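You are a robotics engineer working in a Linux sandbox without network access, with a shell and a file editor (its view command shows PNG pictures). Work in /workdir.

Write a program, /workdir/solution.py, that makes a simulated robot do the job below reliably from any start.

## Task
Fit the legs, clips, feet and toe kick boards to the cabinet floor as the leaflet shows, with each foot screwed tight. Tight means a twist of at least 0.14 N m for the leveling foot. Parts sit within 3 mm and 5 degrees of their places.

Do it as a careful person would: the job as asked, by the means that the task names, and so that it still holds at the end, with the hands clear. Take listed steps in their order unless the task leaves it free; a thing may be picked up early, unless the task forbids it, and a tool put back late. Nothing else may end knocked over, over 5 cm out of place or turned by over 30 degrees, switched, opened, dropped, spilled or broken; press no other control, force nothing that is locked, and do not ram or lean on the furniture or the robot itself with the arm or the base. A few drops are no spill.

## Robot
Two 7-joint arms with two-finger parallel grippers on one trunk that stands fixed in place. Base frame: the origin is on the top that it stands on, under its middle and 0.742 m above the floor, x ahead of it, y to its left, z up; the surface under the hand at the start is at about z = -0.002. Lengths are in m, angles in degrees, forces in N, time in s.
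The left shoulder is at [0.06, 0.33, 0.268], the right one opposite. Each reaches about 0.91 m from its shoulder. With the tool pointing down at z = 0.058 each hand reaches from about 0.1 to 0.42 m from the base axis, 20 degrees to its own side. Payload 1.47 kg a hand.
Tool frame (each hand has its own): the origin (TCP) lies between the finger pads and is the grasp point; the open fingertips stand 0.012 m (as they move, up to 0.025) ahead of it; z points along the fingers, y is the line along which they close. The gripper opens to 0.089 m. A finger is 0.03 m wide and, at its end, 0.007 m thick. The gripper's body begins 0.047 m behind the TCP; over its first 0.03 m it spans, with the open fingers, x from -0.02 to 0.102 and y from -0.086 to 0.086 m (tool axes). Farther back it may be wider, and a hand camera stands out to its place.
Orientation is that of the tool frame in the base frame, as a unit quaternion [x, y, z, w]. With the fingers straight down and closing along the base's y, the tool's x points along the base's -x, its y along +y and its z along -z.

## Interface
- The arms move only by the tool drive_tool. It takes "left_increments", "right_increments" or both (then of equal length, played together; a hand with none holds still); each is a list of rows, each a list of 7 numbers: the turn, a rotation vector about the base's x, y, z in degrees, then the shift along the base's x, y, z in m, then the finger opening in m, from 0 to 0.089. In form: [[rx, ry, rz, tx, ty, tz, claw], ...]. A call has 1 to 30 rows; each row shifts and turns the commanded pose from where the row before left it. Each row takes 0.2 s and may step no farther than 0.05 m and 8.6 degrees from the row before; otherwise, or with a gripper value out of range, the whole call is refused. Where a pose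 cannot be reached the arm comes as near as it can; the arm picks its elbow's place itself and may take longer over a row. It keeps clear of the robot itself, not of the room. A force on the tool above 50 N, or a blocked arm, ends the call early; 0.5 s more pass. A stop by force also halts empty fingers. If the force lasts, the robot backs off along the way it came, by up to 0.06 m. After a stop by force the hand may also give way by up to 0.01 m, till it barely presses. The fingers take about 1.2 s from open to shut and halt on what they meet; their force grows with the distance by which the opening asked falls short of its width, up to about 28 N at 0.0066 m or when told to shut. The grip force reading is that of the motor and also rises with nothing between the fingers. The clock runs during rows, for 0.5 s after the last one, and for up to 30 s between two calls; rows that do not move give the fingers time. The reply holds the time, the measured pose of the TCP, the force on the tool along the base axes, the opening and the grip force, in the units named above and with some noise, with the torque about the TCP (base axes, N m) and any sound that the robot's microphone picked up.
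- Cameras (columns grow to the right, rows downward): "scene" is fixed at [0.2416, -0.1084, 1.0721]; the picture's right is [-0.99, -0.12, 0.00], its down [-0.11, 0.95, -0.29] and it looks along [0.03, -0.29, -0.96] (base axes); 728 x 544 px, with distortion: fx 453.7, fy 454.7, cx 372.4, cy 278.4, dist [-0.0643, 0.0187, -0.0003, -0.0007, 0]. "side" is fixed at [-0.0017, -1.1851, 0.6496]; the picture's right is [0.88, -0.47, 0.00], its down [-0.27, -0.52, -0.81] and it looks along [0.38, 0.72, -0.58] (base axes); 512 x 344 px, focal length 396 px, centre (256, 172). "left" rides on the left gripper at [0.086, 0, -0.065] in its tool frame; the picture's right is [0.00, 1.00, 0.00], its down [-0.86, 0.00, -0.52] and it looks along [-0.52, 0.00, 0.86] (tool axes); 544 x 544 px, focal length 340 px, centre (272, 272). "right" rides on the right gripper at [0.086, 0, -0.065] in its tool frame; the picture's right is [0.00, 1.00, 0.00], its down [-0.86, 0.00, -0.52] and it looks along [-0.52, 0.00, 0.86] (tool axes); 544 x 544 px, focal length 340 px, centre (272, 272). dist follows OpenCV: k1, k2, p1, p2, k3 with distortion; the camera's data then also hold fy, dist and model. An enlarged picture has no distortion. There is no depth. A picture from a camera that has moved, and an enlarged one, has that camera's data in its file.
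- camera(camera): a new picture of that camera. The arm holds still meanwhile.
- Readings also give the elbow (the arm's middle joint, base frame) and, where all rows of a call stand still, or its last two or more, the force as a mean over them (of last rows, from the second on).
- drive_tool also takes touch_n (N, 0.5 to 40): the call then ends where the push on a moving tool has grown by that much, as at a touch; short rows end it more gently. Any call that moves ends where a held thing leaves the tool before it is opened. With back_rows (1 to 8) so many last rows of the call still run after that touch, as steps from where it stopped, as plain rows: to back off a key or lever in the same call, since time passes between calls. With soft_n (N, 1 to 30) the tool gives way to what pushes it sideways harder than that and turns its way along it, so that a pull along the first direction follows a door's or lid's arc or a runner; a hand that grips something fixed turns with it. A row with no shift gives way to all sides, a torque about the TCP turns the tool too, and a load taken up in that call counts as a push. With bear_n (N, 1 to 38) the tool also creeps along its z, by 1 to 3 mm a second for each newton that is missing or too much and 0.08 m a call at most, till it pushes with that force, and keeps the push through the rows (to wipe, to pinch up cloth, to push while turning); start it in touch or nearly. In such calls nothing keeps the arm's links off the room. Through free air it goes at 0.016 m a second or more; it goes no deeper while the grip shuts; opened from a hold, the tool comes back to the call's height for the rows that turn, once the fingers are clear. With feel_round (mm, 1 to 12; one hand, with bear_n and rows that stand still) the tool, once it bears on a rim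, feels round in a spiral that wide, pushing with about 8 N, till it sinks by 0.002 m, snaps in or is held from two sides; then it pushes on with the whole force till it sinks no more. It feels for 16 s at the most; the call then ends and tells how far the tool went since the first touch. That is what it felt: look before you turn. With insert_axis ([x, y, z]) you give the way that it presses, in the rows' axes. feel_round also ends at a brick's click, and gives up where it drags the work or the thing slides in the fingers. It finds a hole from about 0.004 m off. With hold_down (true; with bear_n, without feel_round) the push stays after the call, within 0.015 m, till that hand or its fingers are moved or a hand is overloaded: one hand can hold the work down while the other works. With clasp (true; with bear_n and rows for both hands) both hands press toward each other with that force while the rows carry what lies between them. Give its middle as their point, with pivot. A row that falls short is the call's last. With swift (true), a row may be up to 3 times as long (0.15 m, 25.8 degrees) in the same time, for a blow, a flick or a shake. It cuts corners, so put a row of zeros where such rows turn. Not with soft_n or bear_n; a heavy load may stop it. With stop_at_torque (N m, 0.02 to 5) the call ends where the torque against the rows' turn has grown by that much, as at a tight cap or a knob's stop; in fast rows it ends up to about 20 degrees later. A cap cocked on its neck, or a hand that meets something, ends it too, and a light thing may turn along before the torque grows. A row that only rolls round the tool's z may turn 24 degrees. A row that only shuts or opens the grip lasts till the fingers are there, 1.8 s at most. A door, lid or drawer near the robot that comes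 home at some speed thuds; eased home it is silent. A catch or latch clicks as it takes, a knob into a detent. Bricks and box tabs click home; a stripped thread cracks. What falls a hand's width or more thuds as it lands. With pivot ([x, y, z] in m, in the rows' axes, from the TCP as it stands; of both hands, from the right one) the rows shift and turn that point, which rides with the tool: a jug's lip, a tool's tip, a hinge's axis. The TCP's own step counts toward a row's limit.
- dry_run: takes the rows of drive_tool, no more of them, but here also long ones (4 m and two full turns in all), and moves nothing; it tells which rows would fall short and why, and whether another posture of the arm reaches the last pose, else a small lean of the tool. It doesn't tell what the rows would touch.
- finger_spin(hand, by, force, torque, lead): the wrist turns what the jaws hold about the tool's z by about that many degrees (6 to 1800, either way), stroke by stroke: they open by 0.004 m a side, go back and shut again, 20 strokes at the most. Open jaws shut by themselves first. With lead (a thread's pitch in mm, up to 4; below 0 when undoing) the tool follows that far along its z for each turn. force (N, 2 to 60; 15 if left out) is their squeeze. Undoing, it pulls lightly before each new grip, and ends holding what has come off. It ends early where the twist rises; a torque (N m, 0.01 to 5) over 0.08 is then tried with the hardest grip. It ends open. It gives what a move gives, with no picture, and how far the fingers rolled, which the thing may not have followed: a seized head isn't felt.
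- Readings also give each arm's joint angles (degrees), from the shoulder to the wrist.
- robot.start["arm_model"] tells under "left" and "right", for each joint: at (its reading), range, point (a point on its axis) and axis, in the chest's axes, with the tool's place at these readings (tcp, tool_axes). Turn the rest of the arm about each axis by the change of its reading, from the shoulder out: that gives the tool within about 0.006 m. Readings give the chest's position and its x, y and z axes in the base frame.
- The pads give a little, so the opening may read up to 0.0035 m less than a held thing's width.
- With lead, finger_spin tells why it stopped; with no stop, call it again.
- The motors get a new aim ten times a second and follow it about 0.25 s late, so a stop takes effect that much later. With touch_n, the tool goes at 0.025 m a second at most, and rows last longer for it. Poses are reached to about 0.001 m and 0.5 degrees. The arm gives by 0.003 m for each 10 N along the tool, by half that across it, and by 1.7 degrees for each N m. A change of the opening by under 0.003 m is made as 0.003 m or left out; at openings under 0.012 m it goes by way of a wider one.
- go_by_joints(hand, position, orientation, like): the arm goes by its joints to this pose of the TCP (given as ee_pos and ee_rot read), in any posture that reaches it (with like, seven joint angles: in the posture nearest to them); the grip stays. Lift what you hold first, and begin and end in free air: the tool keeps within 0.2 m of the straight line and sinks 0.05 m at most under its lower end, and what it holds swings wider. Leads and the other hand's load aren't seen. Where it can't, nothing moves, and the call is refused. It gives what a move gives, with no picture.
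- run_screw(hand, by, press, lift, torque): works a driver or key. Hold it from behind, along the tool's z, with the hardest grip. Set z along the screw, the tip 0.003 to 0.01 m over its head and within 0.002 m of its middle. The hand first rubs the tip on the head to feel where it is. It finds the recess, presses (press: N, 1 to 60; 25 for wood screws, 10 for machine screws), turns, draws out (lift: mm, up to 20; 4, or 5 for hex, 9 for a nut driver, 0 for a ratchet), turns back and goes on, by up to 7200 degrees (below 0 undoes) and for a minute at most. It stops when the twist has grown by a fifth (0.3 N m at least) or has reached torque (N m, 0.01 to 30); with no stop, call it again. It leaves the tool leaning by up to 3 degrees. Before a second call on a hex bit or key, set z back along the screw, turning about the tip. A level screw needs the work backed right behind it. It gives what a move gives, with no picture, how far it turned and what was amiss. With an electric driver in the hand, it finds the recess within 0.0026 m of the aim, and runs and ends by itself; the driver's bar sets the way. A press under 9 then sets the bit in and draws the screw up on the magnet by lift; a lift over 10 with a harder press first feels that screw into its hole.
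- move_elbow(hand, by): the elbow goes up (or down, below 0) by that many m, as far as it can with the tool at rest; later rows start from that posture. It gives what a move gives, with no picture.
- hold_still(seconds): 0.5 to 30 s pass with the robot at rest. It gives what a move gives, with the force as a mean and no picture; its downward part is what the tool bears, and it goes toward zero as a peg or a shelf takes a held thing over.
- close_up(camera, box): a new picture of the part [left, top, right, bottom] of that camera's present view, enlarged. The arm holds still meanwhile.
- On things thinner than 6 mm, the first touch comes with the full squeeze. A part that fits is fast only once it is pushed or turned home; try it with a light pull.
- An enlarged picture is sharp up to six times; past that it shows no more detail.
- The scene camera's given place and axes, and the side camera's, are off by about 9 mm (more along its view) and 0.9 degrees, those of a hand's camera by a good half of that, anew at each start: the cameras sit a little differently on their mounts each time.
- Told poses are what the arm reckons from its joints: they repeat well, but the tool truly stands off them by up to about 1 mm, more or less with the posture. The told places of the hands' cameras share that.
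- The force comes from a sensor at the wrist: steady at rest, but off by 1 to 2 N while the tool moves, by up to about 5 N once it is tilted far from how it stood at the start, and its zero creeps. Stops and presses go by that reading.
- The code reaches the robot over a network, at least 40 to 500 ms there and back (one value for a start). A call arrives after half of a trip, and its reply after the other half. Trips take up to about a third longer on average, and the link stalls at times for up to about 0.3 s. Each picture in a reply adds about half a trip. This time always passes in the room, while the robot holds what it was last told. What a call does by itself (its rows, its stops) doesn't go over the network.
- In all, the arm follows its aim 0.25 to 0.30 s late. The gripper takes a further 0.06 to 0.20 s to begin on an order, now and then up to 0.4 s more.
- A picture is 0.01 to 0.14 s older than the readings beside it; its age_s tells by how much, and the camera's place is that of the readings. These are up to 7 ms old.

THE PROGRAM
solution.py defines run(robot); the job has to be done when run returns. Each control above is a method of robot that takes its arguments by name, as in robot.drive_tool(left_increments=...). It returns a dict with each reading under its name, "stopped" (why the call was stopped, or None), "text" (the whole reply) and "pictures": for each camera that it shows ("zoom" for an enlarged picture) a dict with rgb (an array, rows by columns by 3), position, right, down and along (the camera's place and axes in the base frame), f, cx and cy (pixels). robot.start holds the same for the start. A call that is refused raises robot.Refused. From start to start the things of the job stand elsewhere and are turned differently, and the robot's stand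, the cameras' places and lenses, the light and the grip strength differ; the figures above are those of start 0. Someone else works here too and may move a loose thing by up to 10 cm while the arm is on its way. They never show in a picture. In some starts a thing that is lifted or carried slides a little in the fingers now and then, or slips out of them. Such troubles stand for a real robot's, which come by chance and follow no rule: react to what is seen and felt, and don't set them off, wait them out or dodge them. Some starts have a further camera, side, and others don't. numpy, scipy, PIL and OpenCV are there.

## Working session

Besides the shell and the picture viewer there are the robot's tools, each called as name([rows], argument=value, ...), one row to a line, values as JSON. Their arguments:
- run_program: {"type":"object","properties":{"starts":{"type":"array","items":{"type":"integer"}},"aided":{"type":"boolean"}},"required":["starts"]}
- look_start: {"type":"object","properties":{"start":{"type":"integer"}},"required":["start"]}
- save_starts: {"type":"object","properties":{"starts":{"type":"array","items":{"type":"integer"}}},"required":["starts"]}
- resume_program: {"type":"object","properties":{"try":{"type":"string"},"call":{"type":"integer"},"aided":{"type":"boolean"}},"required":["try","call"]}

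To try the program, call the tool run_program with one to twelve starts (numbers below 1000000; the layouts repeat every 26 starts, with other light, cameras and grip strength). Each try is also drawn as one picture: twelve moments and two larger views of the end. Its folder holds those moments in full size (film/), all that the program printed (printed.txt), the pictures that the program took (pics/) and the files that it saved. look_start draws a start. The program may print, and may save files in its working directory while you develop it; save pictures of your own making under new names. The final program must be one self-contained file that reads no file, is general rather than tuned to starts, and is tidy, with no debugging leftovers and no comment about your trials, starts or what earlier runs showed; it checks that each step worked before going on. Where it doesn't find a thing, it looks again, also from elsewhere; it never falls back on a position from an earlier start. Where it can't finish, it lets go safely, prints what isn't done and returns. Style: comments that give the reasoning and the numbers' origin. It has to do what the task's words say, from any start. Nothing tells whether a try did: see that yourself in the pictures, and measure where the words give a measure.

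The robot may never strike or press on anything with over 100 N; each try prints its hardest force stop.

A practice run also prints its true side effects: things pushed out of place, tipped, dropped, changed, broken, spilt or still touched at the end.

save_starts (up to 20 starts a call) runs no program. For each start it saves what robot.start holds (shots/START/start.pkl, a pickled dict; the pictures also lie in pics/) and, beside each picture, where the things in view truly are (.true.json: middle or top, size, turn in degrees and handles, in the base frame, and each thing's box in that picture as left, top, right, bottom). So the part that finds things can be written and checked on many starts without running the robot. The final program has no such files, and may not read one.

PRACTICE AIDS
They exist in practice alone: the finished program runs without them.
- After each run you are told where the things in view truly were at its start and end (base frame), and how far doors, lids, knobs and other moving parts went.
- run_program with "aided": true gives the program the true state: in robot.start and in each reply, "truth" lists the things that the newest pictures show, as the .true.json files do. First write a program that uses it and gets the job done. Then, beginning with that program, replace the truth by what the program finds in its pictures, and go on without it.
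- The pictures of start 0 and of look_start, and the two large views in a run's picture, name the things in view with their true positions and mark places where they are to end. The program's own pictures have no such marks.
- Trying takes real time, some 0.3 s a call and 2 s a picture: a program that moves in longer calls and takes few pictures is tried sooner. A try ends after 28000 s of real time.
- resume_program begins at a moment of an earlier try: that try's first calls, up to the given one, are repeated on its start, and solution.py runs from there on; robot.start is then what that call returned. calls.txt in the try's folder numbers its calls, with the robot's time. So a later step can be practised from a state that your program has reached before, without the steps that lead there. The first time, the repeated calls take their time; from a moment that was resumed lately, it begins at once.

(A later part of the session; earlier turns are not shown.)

run_program(starts=[308,313,314,315,316,318,319,320,321,322])

```text
start 308: the program ran to its end; ended at 1663 s after 726 calls; force stops 0; side effects: none; picture: runs/052_start308/film.png
truly, at the start (base frame, m): cabinet floor middle [0.274, -0.116, 0.01], turned -165.0 degrees; cabinet leg middle [0.254, 0.224, 0.033], turned -99.0 degrees; toe kick clip middle [0.113, -0.468, -0.002], turned -147.0 degrees; cabinet leg middle [0.454, 0.018, 0.033], turned -40.0 degrees; toe kick clip middle [0.353, -0.49, -0.002], turned 43.0 degrees; cabinet leg middle [0.322, 0.21, 0.033], turned 116.0 degrees; toe kick clip middle [0.371, -0.591, -0.002], turned -67.0 degrees; cabinet leg middle [0.072, -0.083, 0.033], turned 82.0 degrees; toe kick clip middle [0.26, -0.498, -0.002], turned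 22.0 degrees; toe kick board middle [0.321, 0.088, 0.041], turned -173.0 degrees; toe kick board middle [0.368, -0.291, 0.041], turned 0.0 degrees; leveling foot middle [0.184, -0.405, 0.008], turned 168.0 degrees; leveling foot middle [0.286, -0.585, 0.008], turned 24.0 degrees; leveling foot middle [0.476, -0.492, 0.008], turned -34.0 degrees; leveling foot middle [0.476, -0.372, 0.013], turned -80.0 degrees; leaflet middle [0.583, 0.098, 0.123], turned 95.0 degrees
truly, at the end (base frame, m): cabinet floor middle [0.275, -0.115, 0.01], turned -165.0 degrees; cabinet leg middle [0.175, -0.087, 0.054], turned -77.0 degrees; toe kick clip middle [0.379, -0.152, 0.037], turned 15.0 degrees; cabinet leg middle [0.376, -0.142, 0.054], turned -165.0 degrees; toe kick clip middle [0.347, -0.032, 0.039], turned -167.0 degrees; cabinet leg middle [0.349, -0.042, 0.054], turned 104.0 degrees; toe kick clip middle [0.173, -0.077, 0.037], turned -167.0 degrees; cabinet leg middle [0.202, -0.188, 0.054], turned -165.0 degrees; toe kick clip middle [0.205, -0.198, 0.037], turned 15.0 degrees; toe kick board middle [0.252, -0.024, 0.054], turned -165.0 degrees; toe kick board middle [0.3, -0.206, 0.054], turned 15.0 degrees; leveling foot middle [0.376, -0.142, 0.093], turned 85.0 degrees; leveling foot middle [0.175, -0.087, 0.093], turned -57.0 degrees; leveling foot middle [0.202, -0.188, 0.093], turned 50.0 degrees; leveling foot middle [0.349, -0.042, 0.093], turned 63.0 degrees; short brown tile middle [0.181, 0.525, -0.004], turned -88.0 degrees
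All parts are fitted.

start 313: the program ran to its end; ended at 1265 s after 644 calls; force stops 0; side effects: none; picture: runs/052_start313/film.png
truly, at the start (base frame, m): cabinet floor middle [0.274, -0.309, 0.011], turned -3.0 degrees; cabinet leg middle [0.302, 0.004, 0.034], turned -173.0 degrees; toe kick clip middle [0.263, -0.684, -0.001], turned 4.0 degrees; cabinet leg middle [0.102, 0.011, 0.034], turned -59.0 degrees; toe kick clip middle [0.493, -0.67, -0.001], turned -75.0 degrees; cabinet leg middle [0.054, -0.211, 0.034], turned 177.0 degrees; toe kick clip middle [0.198, -0.651, -0.001], turned 11.0 degrees; cabinet leg middle [0.465, -0.252, 0.034], turned 105.0 degrees; toe kick clip middle [0.189, -0.767, -0.001], turned -50.0 degrees; toe kick board middle [0.272, -0.137, 0.042], turned -172.0 degrees; toe kick board middle [0.373, -0.493, 0.042], turned 14.0 degrees; leveling foot middle [0.505, -0.607, 0.007], turned -108.0 degrees; leveling foot middle [0.195, -0.501, 0.009], turned 165.0 degrees; leveling foot middle [0.355, -0.658, 0.009], turned 85.0 degrees; leveling foot middle [0.451, -0.744, 0.009], turned 77.0 degrees; leaflet middle [0.583, -0.062, 0.125], turned 96.0 degrees
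truly, at the end (base frame, m): cabinet floor middle [0.306, -0.317, 0.011], turned -5.0 degrees; cabinet leg middle [0.221, -0.257, 0.055], turned 86.0 degrees; toe kick clip middle [0.221, -0.247, 0.038], turned 176.0 degrees; cabinet leg middle [0.213, -0.362, 0.055], turned -94.0 degrees; toe kick clip middle [0.212, -0.372, 0.038], turned -4.0 degrees; cabinet leg middle [0.392, -0.376, 0.055], turned -94.0 degrees; toe kick clip middle [0.392, -0.386, 0.038], turned -4.0 degrees; cabinet leg middle [0.4, -0.272, 0.055], turned 176.0 degrees; toe kick clip middle [0.401, -0.261, 0.038], turned 176.0 degrees; toe kick board middle [0.299, -0.41, 0.055], turned -4.0 degrees; toe kick board middle [0.312, -0.222, 0.055], turned 176.0 degrees; leveling foot middle [0.213, -0.362, 0.095], turned -145.0 degrees; leveling foot middle [0.392, -0.376, 0.095], turned -25.0 degrees; leveling foot middle [0.221, -0.257, 0.095], turned 33.0 degrees; leveling foot middle [0.4, -0.272, 0.095], turned -111.0 degrees
All parts are fitted.

start 314: the program ran to its end; ended at 1926 s after 903 calls; force stops 1, the hardest at 54 N; side effects: none; picture: runs/052_start314/film.png
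truly, at the start (base frame, m): cabinet floor middle [0.369, -0.144, 0.015], turned -88.0 degrees; cabinet leg middle [0.155, 0.224, 0.038], turned -50.0 degrees; toe kick clip middle [0.357, -0.544, 0.003], turned -15.0 degrees; cabinet leg middle [0.087, 0.058, 0.038], turned 39.0 degrees; toe kick clip middle [0.195, -0.341, 0.003], turned 5.0 degrees; cabinet leg middle [0.351, 0.222, 0.038], turned -164.0 degrees; toe kick clip middle [0.449, -0.585, 0.003], turned 111.0 degrees; cabinet leg middle [0.438, 0.213, 0.038], turned 113.0 degrees; toe kick clip middle [0.5, -0.494, 0.003], turned 11.0 degrees; toe kick board middle [0.333, 0.09, 0.046], turned 170.0 degrees; toe kick board middle [0.371, -0.312, 0.046], turned 5.0 degrees; leveling foot middle [0.214, -0.55, 0.013], turned -36.0 degrees; leveling foot middle [0.187, -0.109, 0.013], turned -137.0 degrees; leveling foot middle [0.412, -0.367, 0.018], turned 5.0 degrees; leveling foot middle [0.494, -0.41, 0.018], turned -84.0 degrees; leaflet middle [0.584, 0.102, 0.128], turned 95.0 degrees
truly, at the end (base frame, m): cabinet floor middle [0.37, -0.144, 0.015], turned -88.0 degrees; cabinet leg middle [0.315, -0.056, 0.059], turned -88.0 degrees; toe kick clip middle [0.43, -0.052, 0.042], turned 91.0 degrees; cabinet leg middle [0.32, -0.235, 0.06], turned 93.0 degrees; toe kick clip middle [0.304, -0.056, 0.042], turned -88.0 degrees; cabinet leg middle [0.42, -0.052, 0.059], turned -89.0 degrees; toe kick clip middle [0.435, -0.232, 0.042], turned 92.0 degrees; cabinet leg middle [0.425, -0.232, 0.059], turned 2.0 degrees; toe kick clip middle [0.31, -0.235, 0.042], turned -87.0 degrees; toe kick board middle [0.465, -0.14, 0.059], turned 92.0 degrees; toe kick board middle [0.276, -0.148,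 0.059], turned -88.0 degrees; leveling foot middle [0.42, -0.052, 0.099], turned 139.0 degrees; leveling foot middle [0.425, -0.232, 0.099], turned -4.0 degrees; leveling foot middle [0.315, -0.056, 0.099], turned 71.0 degrees; leveling foot middle [0.32, -0.234, 0.099], turned -86.0 degrees; short brown tile middle [0.176, 0.524, 0.001], turned -88.0 degrees
All parts are fitted.

start 315: the program ran to its end; ended at 1601 s after 807 calls; force stops 0; side effects: none; picture: runs/052_start315/film.png
truly, at the start (base frame, m): cabinet floor middle [0.359, -0.209, 0.015], turned -91.0 degrees; cabinet leg middle [0.18, -0.141, 0.038], turned -175.0 degrees; toe kick clip middle [0.192, -0.62, 0.003], turned 82.0 degrees; cabinet leg middle [0.093, -0.131, 0.038], turned -32.0 degrees; toe kick clip middle [0.171, -0.301, 0.003], turned 94.0 degrees; cabinet leg middle [0.314, 0.187, 0.038], turned 39.0 degrees; toe kick clip middle [0.301, -0.672, 0.003], turned 111.0 degrees; cabinet leg middle [0.086, 0.098, 0.038], turned 170.0 degrees; toe kick clip middle [0.275, -0.596, 0.003], turned -99.0 degrees; toe kick board middle [0.314, 0.017, 0.046], turned -165.0 degrees; toe kick board middle [0.359, -0.404, 0.046], turned -2.0 degrees; leveling foot middle [0.076, -0.458, 0.013], turned -165.0 degrees; leveling foot middle [0.47, -0.598, 0.013], turned -12.0 degrees; leveling foot middle [0.189, -0.479, 0.013], turned 92.0 degrees; leveling foot middle [0.473, -0.496, 0.018], turned -83.0 degrees; leaflet middle [0.589, 0.001, 0.128], turned 93.0 degrees
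truly, at the end (base frame, m): cabinet floor middle [0.363, -0.208, 0.015], turned -91.0 degrees; cabinet leg middle [0.312, -0.117, 0.059], turned 178.0 degrees; toe kick clip middle [0.424, -0.299, 0.042], turned 89.0 degrees; cabinet leg middle [0.417, -0.119, 0.059], turned -2.0 degrees; toe kick clip middle [0.302, -0.116, 0.042], turned -92.0 degrees; cabinet leg middle [0.414, -0.299, 0.059], turned 89.0 degrees; toe kick clip middle [0.427, -0.119, 0.042], turned 88.0 degrees; cabinet leg middle [0.309, -0.297, 0.059], turned 178.0 degrees; toe kick clip middle [0.299, -0.296, 0.042], turned -92.0 degrees; toe kick board middle [0.269, -0.206, 0.059], turned -91.0 degrees; toe kick board middle [0.458, -0.21, 0.059], turned 89.0 degrees; leveling foot middle [0.309, -0.297, 0.098], turned -68.0 degrees; leveling foot middle [0.312, -0.117, 0.098], turned 71.0 degrees; leveling foot middle [0.414, -0.299, 0.098], turned -77.0 degrees; leveling foot middle [0.417, -0.119, 0.098], turned 102.0 degrees
All parts are fitted.

start 316: the program ran to its end; ended at 1299 s after 654 calls; force stops 0; side effects: none; picture: runs/052_start316/film.png
truly, at the start (base frame, m): cabinet floor middle [0.311, -0.362, 0.018], turned -93.0 degrees; cabinet leg middle [0.397, -0.117, 0.041], turned 71.0 degrees; toe kick clip middle [0.148, -0.754, 0.006], turned 5.0 degrees; cabinet leg middle [0.265, -0.087, 0.041], turned -167.0 degrees; toe kick clip middle [0.318, -0.787, 0.006], turned 88.0 degrees; cabinet leg middle [0.384, -0.054, 0.041], turned -4.0 degrees; toe kick clip middle [0.232, -0.784, 0.006], turned -58.0 degrees; cabinet leg middle [0.438, -0.204, 0.041], turned 159.0 degrees; toe kick clip middle [0.389, -0.849, 0.006], turned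 -3.0 degrees; toe kick board middle [0.164, -0.058, 0.044], turned 72.0 degrees; toe kick board middle [0.312, -0.547, 0.049], turned -15.0 degrees; leveling foot middle [0.036, -0.434, 0.016], turned 124.0 degrees; leveling foot middle [0.081, -0.603, 0.016], turned 93.0 degrees; leveling foot middle [0.323, -0.69, 0.013], turned 29.0 degrees; leveling foot middle [0.068, -0.747, 0.016], turned -57.0 degrees; leaflet middle [0.578, -0.186, 0.131], turned 87.0 degrees
truly, at the end (base frame, m): cabinet floor middle [0.325, -0.362, 0.018], turned -93.0 degrees; cabinet leg middle [0.278, -0.269, 0.062], turned 85.0 degrees; toe kick clip middle [0.259, -0.448, 0.045], turned -94.0 degrees; cabinet leg middle [0.373, -0.454, 0.062], turned -94.0 degrees; toe kick clip middle [0.268, -0.268, 0.045], turned -95.0 degrees; cabinet leg middle [0.382, -0.275, 0.062], turned -5.0 degrees; toe kick clip middle [0.383, -0.455, 0.045], turned 86.0 degrees; cabinet leg middle [0.269, -0.449, 0.062], turned 176.0 degrees; toe kick clip middle [0.392, -0.275, 0.045], turned 85.0 degrees; toe kick board middle [0.087, -0.033, 0.01], turned 72.0 degrees; toe kick board middle [0.331, 0.027, 0.012], turned 180.0 degrees; leveling foot middle [0.382, -0.275, 0.101], turned 50.0 degrees; leveling foot middle [0.269, -0.449, 0.101], turned 85.0 degrees; leveling foot middle [0.278, -0.269, 0.101], turned -42.0 degrees; leveling foot middle [0.373, -0.454, 0.101], turned 113.0 degrees; foot holder middle [0.304, -0.647, 0.012], turned -96.0 degrees
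Not fitted: board (2 of them).

start 318: the program ran to its end; ended at 1703 s after 820 calls; force stops 0; side effects: none; picture: runs/052_start318/film.png
truly, at the start (base frame, m): cabinet floor middle [0.373, -0.313, 0.016], turned -85.0 degrees; cabinet leg middle [0.145, -0.06, 0.039], turned -62.0 degrees; toe kick clip middle [0.221, -0.796, 0.004], turned -30.0 degrees; cabinet leg middle [0.279, 0.089, 0.039], turned -28.0 degrees; toe kick clip middle [0.316, -0.742, 0.004], turned 140.0 degrees; cabinet leg middle [0.087, -0.238, 0.039], turned -145.0 degrees; toe kick clip middle [0.133, -0.522, 0.004], turned -101.0 degrees; cabinet leg middle [0.096, -0.132, 0.039], turned 118.0 degrees; toe kick clip middle [0.435, -0.787, 0.004], turned 68.0 degrees; toe kick board middle [0.339, -0.15, 0.047], turned -173.0 degrees; toe kick board middle [0.38, -0.555, 0.047], turned -3.0 degrees; leveling foot middle [0.147, -0.447, 0.014], turned -112.0 degrees; leveling foot middle [0.456, -0.709, 0.014], turned 97.0 degrees; leveling foot middle [0.16, -0.717, 0.014], turned 25.0 degrees; leveling foot middle [0.491, -0.627, 0.019], turned -85.0 degrees; leaflet middle [0.588, -0.116, 0.129], turned 95.0 degrees
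truly, at the end (base frame, m): cabinet floor middle [0.299, -0.327, 0.016], turned -85.0 degrees; cabinet leg middle [0.358, -0.413, 0.06], turned 5.0 degrees; toe kick clip middle [0.244, -0.422, 0.043], turned -87.0 degrees; cabinet leg middle [0.254, -0.421, 0.06], turned 3.0 degrees; toe kick clip middle [0.354, -0.233, 0.043], turned 95.0 degrees; cabinet leg middle [0.239, -0.242, 0.06], turned 94.0 degrees; toe kick clip middle [0.369, -0.412, 0.043], turned 95.0 degrees; cabinet leg middle [0.344, -0.234, 0.06], turned -175.0 degrees; toe kick clip middle [0.229, -0.242, 0.043], turned -87.0 degrees; toe kick board middle [0.392, -0.32, 0.06], turned 94.0 degrees; toe kick board middle [0.204, -0.333, 0.06], turned -85.0 degrees; leveling foot middle [0.239, -0.242, 0.1], turned -131.0 degrees; leveling foot middle [0.254, -0.421, 0.1], turned 51.0 degrees; leveling foot middle [0.358, -0.413, 0.1], turned 111.0 degrees; leveling foot middle [0.344, -0.234, 0.1], turned -174.0 degrees
All parts are fitted.

start 319: the program ran to its end; ended at 1709 s after 718 calls; force stops 0; side effects: none; picture: runs/052_start319/film.png
truly, at the start (base frame, m): cabinet floor middle [0.335, -0.095, 0.019], turned -86.0 degrees; cabinet leg middle [0.16, -0.141, 0.042], turned -57.0 degrees; toe kick clip middle [0.341, -0.548, 0.006], turned -170.0 degrees; cabinet leg middle [0.336, 0.173, 0.042], turned 120.0 degrees; toe kick clip middle [0.214, -0.534, 0.006], turned -49.0 degrees; cabinet leg middle [0.339, 0.247, 0.042], turned 132.0 degrees; toe kick clip middle [0.408, -0.53, 0.006], turned 101.0 degrees; cabinet leg middle [0.151, 0.139, 0.042], turned -25.0 degrees; toe kick clip middle [0.481, -0.458, 0.006], turned -2.0 degrees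; toe kick board middle [0.314, 0.1, 0.049], turned -176.0 degrees; toe kick board middle [0.301, -0.28, 0.049], turned 12.0 degrees; leveling foot middle [0.095, -0.52, 0.017], turned -91.0 degrees; leveling foot middle [0.416, -0.456, 0.017], turned 4.0 degrees; leveling foot middle [0.167, -0.412, 0.014], turned -34.0 degrees; leveling foot middle [0.421, -0.391, 0.022], turned -84.0 degrees; leaflet middle [0.559, 0.123, 0.132], turned 97.0 degrees
truly, at the end (base frame, m): cabinet floor middle [0.338, -0.095, 0.019], turned -86.0 degrees; cabinet leg middle [0.292, -0.188, 0.063], turned 3.0 degrees; toe kick clip middle [0.269, -0.009, 0.045], turned -87.0 degrees; cabinet leg middle [0.28, -0.009, 0.063], turned -177.0 degrees; toe kick clip middle [0.406, -0.181, 0.045], turned 94.0 degrees; cabinet leg middle [0.396, -0.181, 0.063], turned -176.0 degrees; toe kick clip middle [0.394, -0.001, 0.045], turned 94.0 degrees; cabinet leg middle [0.384, -0.002, 0.063], turned -86.0 degrees; toe kick clip middle [0.282, -0.189, 0.045], turned -87.0 degrees; toe kick board middle [0.245, -0.101, 0.062], turned -86.0 degrees; toe kick board middle [0.433, -0.088, 0.062], turned 94.0 degrees; leveling foot middle [0.396, -0.181, 0.102], turned -136.0 degrees; leveling foot middle [0.384, -0.002, 0.102], turned 94.0 degrees; leveling foot middle [0.28, -0.009, 0.102], turned 75.0 degrees; leveling foot middle [0.292, -0.188, 0.102], turned 107.0 degrees; short brown tile middle [0.14, 0.533, 0.004], turned -86.0 degrees
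All parts are fitted.

start 320: the program ran to its end; ended at 1559 s after 722 calls; force stops 0; side effects: none; picture: runs/052_start320/film.png
truly, at the start (base frame, m): cabinet floor middle [0.336, -0.209, 0.014], turned -77.0 degrees; cabinet leg middle [0.102, -0.195, 0.037], turned -139.0 degrees; toe kick clip middle [0.117, -0.588, 0.002], turned 6.0 degrees; cabinet leg middle [0.085, -0.007, 0.037], turned -82.0 degrees; toe kick clip middle [0.357, -0.6, 0.002], turned 0.0 degrees; cabinet leg middle [0.325, 0.111, 0.037], turned 130.0 degrees; toe kick clip middle [0.213, -0.682, 0.002], turned -40.0 degrees; cabinet leg middle [0.148, 0.103, 0.037], turned -162.0 degrees; toe kick clip middle [0.434, -0.631, 0.002], turned -139.0 degrees; toe kick board middle [0.295, -0.03, 0.045], turned -178.0 degrees; toe kick board middle [0.357, -0.417, 0.045], turned 14.0 degrees; leveling foot middle [0.127, -0.426, 0.012], turned -169.0 degrees; leveling foot middle [0.168, -0.284, 0.012], turned -91.0 degrees; leveling foot middle [0.29, -0.594, 0.012], turned -161.0 degrees; leveling foot middle [0.479, -0.481, 0.017], turned -84.0 degrees; leaflet middle [0.566, 0.032, 0.127], turned 96.0 degrees
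truly, at the end (base frame, m): cabinet floor middle [0.337, -0.209, 0.014], turned -77.0 degrees; cabinet leg middle [0.368, -0.109, 0.058], turned 13.0 degrees; toe kick clip middle [0.256, -0.135, 0.041], turned -77.0 degrees; cabinet leg middle [0.266, -0.132, 0.058], turned 12.0 degrees; toe kick clip middle [0.418, -0.283, 0.041], turned 103.0 degrees; cabinet leg middle [0.408, -0.285, 0.058], turned -167.0 degrees; toe kick clip middle [0.296, -0.31, 0.041], turned -78.0 degrees; cabinet leg middle [0.306, -0.308, 0.058], turned -78.0 degrees; toe kick clip middle [0.378, -0.107, 0.041], turned 102.0 degrees; toe kick board middle [0.246, -0.229, 0.058], turned -77.0 degrees; toe kick board middle [0.429, -0.187, 0.058], turned 103.0 degrees; leveling foot middle [0.408, -0.285, 0.097], turned -102.0 degrees; leveling foot middle [0.306, -0.308, 0.097], turned -99.0 degrees; leveling foot middle [0.266, -0.132, 0.097], turned 29.0 degrees; leveling foot middle [0.368, -0.109, 0.097], turned 24.0 degrees
All parts are fitted.

start 321: the program ran to its end; ended at 1897 s after 926 calls; force stops 0; side effects: none; picture: runs/052_start321/film.png
truly, at the start (base frame, m): cabinet floor middle [0.327, 0.033, 0.011], turned -89.0 degrees; cabinet leg middle [0.093, -0.027, 0.034], turned -45.0 degrees; toe kick clip middle [0.115, -0.218, -0.002], turned -63.0 degrees; cabinet leg middle [0.202, 0.351, 0.034], turned 89.0 degrees; toe kick clip middle [0.365, -0.418, -0.002], turned 90.0 degrees; cabinet leg middle [0.322, 0.476, 0.034], turned -90.0 degrees; toe kick clip middle [0.323, -0.324, -0.002], turned 97.0 degrees; cabinet leg middle [0.133, 0.185, 0.034], turned -6.0 degrees; toe kick clip middle [0.202, -0.398, -0.002],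 turned 119.0 degrees; toe kick board middle [0.342, 0.257, 0.041], turned 178.0 degrees; toe kick board middle [0.329, -0.164, 0.041], turned 3.0 degrees; leveling foot middle [0.127, -0.103, 0.009], turned 0.0 degrees; leveling foot middle [0.448, -0.419, 0.009], turned -50.0 degrees; leveling foot middle [0.382, -0.26, 0.014], turned -89.0 degrees; leveling foot middle [0.447, -0.196, 0.013], turned -176.0 degrees; leaflet middle [0.59, 0.243, 0.124], turned 91.0 degrees
truly, at the end (base frame, m): cabinet floor middle [0.327, 0.031, 0.011], turned -89.0 degrees; cabinet leg middle [0.277, -0.06, 0.055], turned -88.0 degrees; toe kick clip middle [0.262, 0.119, 0.038], turned -88.0 degrees; cabinet leg middle [0.382, -0.057, 0.055], turned -180.0 degrees; toe kick clip middle [0.267, -0.061, 0.038], turned -88.0 degrees; cabinet leg middle [0.273, 0.12, 0.055], turned 2.0 degrees; toe kick clip middle [0.388, 0.123, 0.038], turned 92.0 degrees; cabinet leg middle [0.377, 0.122, 0.055], turned -89.0 degrees; toe kick clip middle [0.392, -0.057, 0.038], turned 90.0 degrees; toe kick board middle [0.422, 0.033, 0.054], turned 91.0 degrees; toe kick board middle [0.233, 0.028, 0.054], turned -89.0 degrees; leveling foot middle [0.377, 0.122, 0.094], turned 42.0 degrees; leveling foot middle [0.382, -0.057, 0.094], turned 127.0 degrees; leveling foot middle [0.277, -0.06, 0.094], turned 11.0 degrees; leveling foot middle [0.273, 0.12, 0.094], turned 1.0 degrees; short brown tile middle [0.217, 0.696, -0.004], turned -92.0 degrees
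All parts are fitted.

start 322: the program ran to its end; ended at 1679 s after 758 calls; force stops 0; side effects: kick stand0 tipped; picture: runs/052_start322/film.png
truly, at the start (base frame, m): cabinet floor middle [0.286, -0.208, 0.012], turned 86.0 degrees; cabinet leg middle [0.116, -0.167, 0.035], turned 54.0 degrees; toe kick clip middle [0.159, -0.547, -0.001], turned -89.0 degrees; cabinet leg middle [0.386, 0.096, 0.035], turned 121.0 degrees; toe kick clip middle [0.097, -0.438, -0.001], turned 37.0 degrees; cabinet leg middle [0.449, 0.05, 0.035], turned 26.0 degrees; toe kick clip middle [0.318, -0.664, -0.001], turned -38.0 degrees; cabinet leg middle [0.275, 0.167, 0.035], turned 28.0 degrees; toe kick clip middle [0.355, -0.583, -0.001], turned 93.0 degrees; toe kick board middle [0.215, 0.003, 0.042], turned 175.0 degrees; toe kick board middle [0.309, -0.408, 0.042], turned -11.0 degrees; leveling foot middle [-0.001, -0.528, 0.01], turned 89.0 degrees; leveling foot middle [0.248, -0.595, 0.01], turned 8.0 degrees; leveling foot middle [0.186, -0.672, 0.01], turned 147.0 degrees; leveling foot middle [0.398, -0.498, 0.015], turned -93.0 degrees; leaflet middle [0.586, -0.024, 0.125], turned 85.0 degrees
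truly, at the end (base frame, m): cabinet floor middle [0.287, -0.207, 0.012], turned 86.0 degrees; cabinet leg middle [0.229, -0.293, 0.056], turned -6.0 degrees; toe kick clip middle [0.232, -0.113, 0.038], turned -95.0 degrees; cabinet leg middle [0.346, -0.121, 0.056], turned 86.0 degrees; toe kick clip middle [0.219, -0.292, 0.038], turned -96.0 degrees; cabinet leg middle [0.242, -0.114, 0.056], turned -6.0 degrees; toe kick clip middle [0.343, -0.302, 0.038], turned 86.0 degrees; cabinet leg middle [0.333, -0.301, 0.056], turned 86.0 degrees; toe kick clip middle [0.357, -0.122, 0.038], turned 86.0 degrees; toe kick board middle [0.194, -0.2, 0.055], turned -94.0 degrees; toe kick board middle [0.383, -0.214, 0.055], turned 86.0 degrees; leveling foot middle [0.229, -0.293, 0.095], turned 79.0 degrees; leveling foot middle [0.242, -0.114, 0.095], turned 46.0 degrees; leveling foot middle [0.346, -0.121, 0.095], turned -43.0 degrees; leveling foot middle [0.333, -0.301, 0.095], turned -30.0 degrees
All parts are fitted.
```

```bash
cd /workdir && ls src dev && wc -l src/*
```

```text
dev:
__pycache__
build.py
crop.py
ed.py
ev.sh
h_bdrop.py
h_drop.py
h_log.py
h_open.py
h_rest.py
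h_self.py
h_survey.py
h_x.py
h_y.py
kin.py
lg.sh
lib0.py
ls.sh
meas.py
mont.py
ov.py
par.sh
show.py
sol.py
t_axes.py
t_board.py
t_bounce.py
t_clip.py
t_close.py
t_dbg.py
t_fall.py
t_foot.py
t_hold.py
t_hold2.py
t_hole.py
t_hole2.py
t_leaf.py
t_mc.py
t_plan.py
t_raise.py
t_rum.py
t_search.py
t_self.py
t_shift.py
t_slip.py
t_steel.py
t_stuck.py
t_tmp.py
t_trim.py
t_use.py
vt.py

src:
00_head.py
10_geometry.py
20_arm.py
30_parts.py
40_vision.py
45_scene.py
50_motion.py
60_looking.py
70_grips.py
80_fitting.py
90_job.py
    27 src/00_head.py
   116 src/10_geometry.py
   158 src/20_arm.py
   233 src/30_parts.py
   306 src/40_vision.py
   267 src/45_scene.py
   243 src/50_motion.py
   185 src/60_looking.py
   350 src/70_grips.py
   298 src/80_fitting.py
   103 src/90_job.py
  2286 total
```

```bash
cd /workdir && cat dev/ev.sh dev/lg.sh dev/par.sh dev/t_board.py; bash dev/ev.sh 052_316 500 | tail -80
```

```text
#!/bin/bash
# ev.sh 035_115 [from to]: steps and setbacks only
awk -v a=${2:-0} -v b=${3:-99999} '$1>=a && $1<=b' /workdir/runs/${1/_/_start}/log.txt | grep "== [fmsh][iola]\|== s[et]\|SETBACK\|refresh" | grep -v "SETBACK go_by" | sed 's/  */ /g; s/\.[0-9]//g; s/!! SETBACK/!!/' | cut -d' ' -f2,4- | cut -c1-${W:-140}
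#!/bin/bash
# lg.sh 029_11 from to
awk -v a=$2 -v b=$3 '$1>=a && $1<=b' /workdir/runs/${1/_/_start}/log.txt | sed 's/  */ /g; s/STOP stopped in row \([0-9]*\) ([a-z]* hand): /S\1 /; s/the force on the tool change.*//; s/-0\.0 /0 /g; s/\b0\.0 /0 /g' | cut -d' ' -f2,4- | cut -c1-${W:-140}
#!/bin/bash
# par.sh script args... : two at a time
export OMP_NUM_THREADS=1 OPENBLAS_NUM_THREADS=1; s=$1; shift; printf '%s\n' "$@" | xargs -P2 -n1 python3 /workdir/dev/$s
import sys; sys.path.insert(0,'/workdir/dev')
from t_stuck import *
run,n,n0=sys.argv[1].split(':'); run=run.replace('_','_start'); S,M,P=restore(run,int(n))
if not S.loose(BOARD): S.things.append(Thing(BOARD,shift(282,-642,15)@turn('x',-87)))
S0=restore(run,int(n0))[0]
for k in STAND,HOLDER:
    for r in S0.all(k):
        if S.lacks(k) and all(apart(r.pose,o.pose)>60 for o in S.all(k)): S.things.append(r)
t=min(S.loose(BOARD),key=lambda t:t.pose[2,2]); G=GRIPS[BOARD]; gi=lambda g:[i for i,q in enumerate(G) if q is g][0]
t0=time.time(); tk=list(P.takes(t,t.pose,G)); p=P.direct(t) or P.handing_over(t)
print(run,t.pose[:3,3],t.pose[2,:3],[(a.name[0],gi(g),int(g.tool[0,3]),int(g.tool[2,3])) for a,g in tk][:10],'plan',p and (p.arm.name,gi(p.grip),isinstance(p.goal,tuple)),'%.0fs'%(time.time()-t0))
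if not p:
    print('table',S.table)
    for i,g in enumerate(G):
        if not isinstance(g,EdgeGrip) or g.fits or abs(g.tool[0,3])<100: continue
        T=g.on(t.pose); b=g.balls(); c=apply(T[None],b[:,:3]); o=min((o for o in S.things if o is not t),key=lambda o:clearance(c,b[:,3],o.blocks())[0])
        print(i,int(g.tool[0,3]),'misses',g.misses(BOARD,t.pose),'table %.1f'%((c[0,:,2]-b[:,3]).min()-S.table),o.kind.name,'%.1f'%clearance(c,b[:,3],o.blocks())[0],[np.round(max(M.room(a,q,b,S.obstacles(t))),1) if len(q:=a.postures(T)) else None for a in M.arms])
531 == fit_part right foot[324 -675 2|-92 t51] g0 [90 52 86|0 t0]
547 == set_in right [276 -269 85|-2 t0]
552 == finish right foot[277 -269 97|87 t0] g0 [90 52 86|0 t0]
596 == fit_part right board[310 -554 4|-14 t0] g0 [0 -101 18|0 t0]
606 !! FORCED DROP board [308 -558 91|-14 t5]
608 !! a board slipped out of the fingers
621 refresh 4 views; gone board stand[310 -553 -0|165 t0] new board[330 -573 25|-2 t84] board stand[309 -556 -0|168 t0]
621 == hand_over right board[330 -573 25|-2 t84] g102 
642 !! there is no place to put a board down
642 !! there is no place to put a board down
642 !! there is no place to put a board down
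642 !! there is no place to put a board down
642 !! there is no place to put a board down
642 !! there is no place to put a board down
642 !! there is no place to put a board down
```

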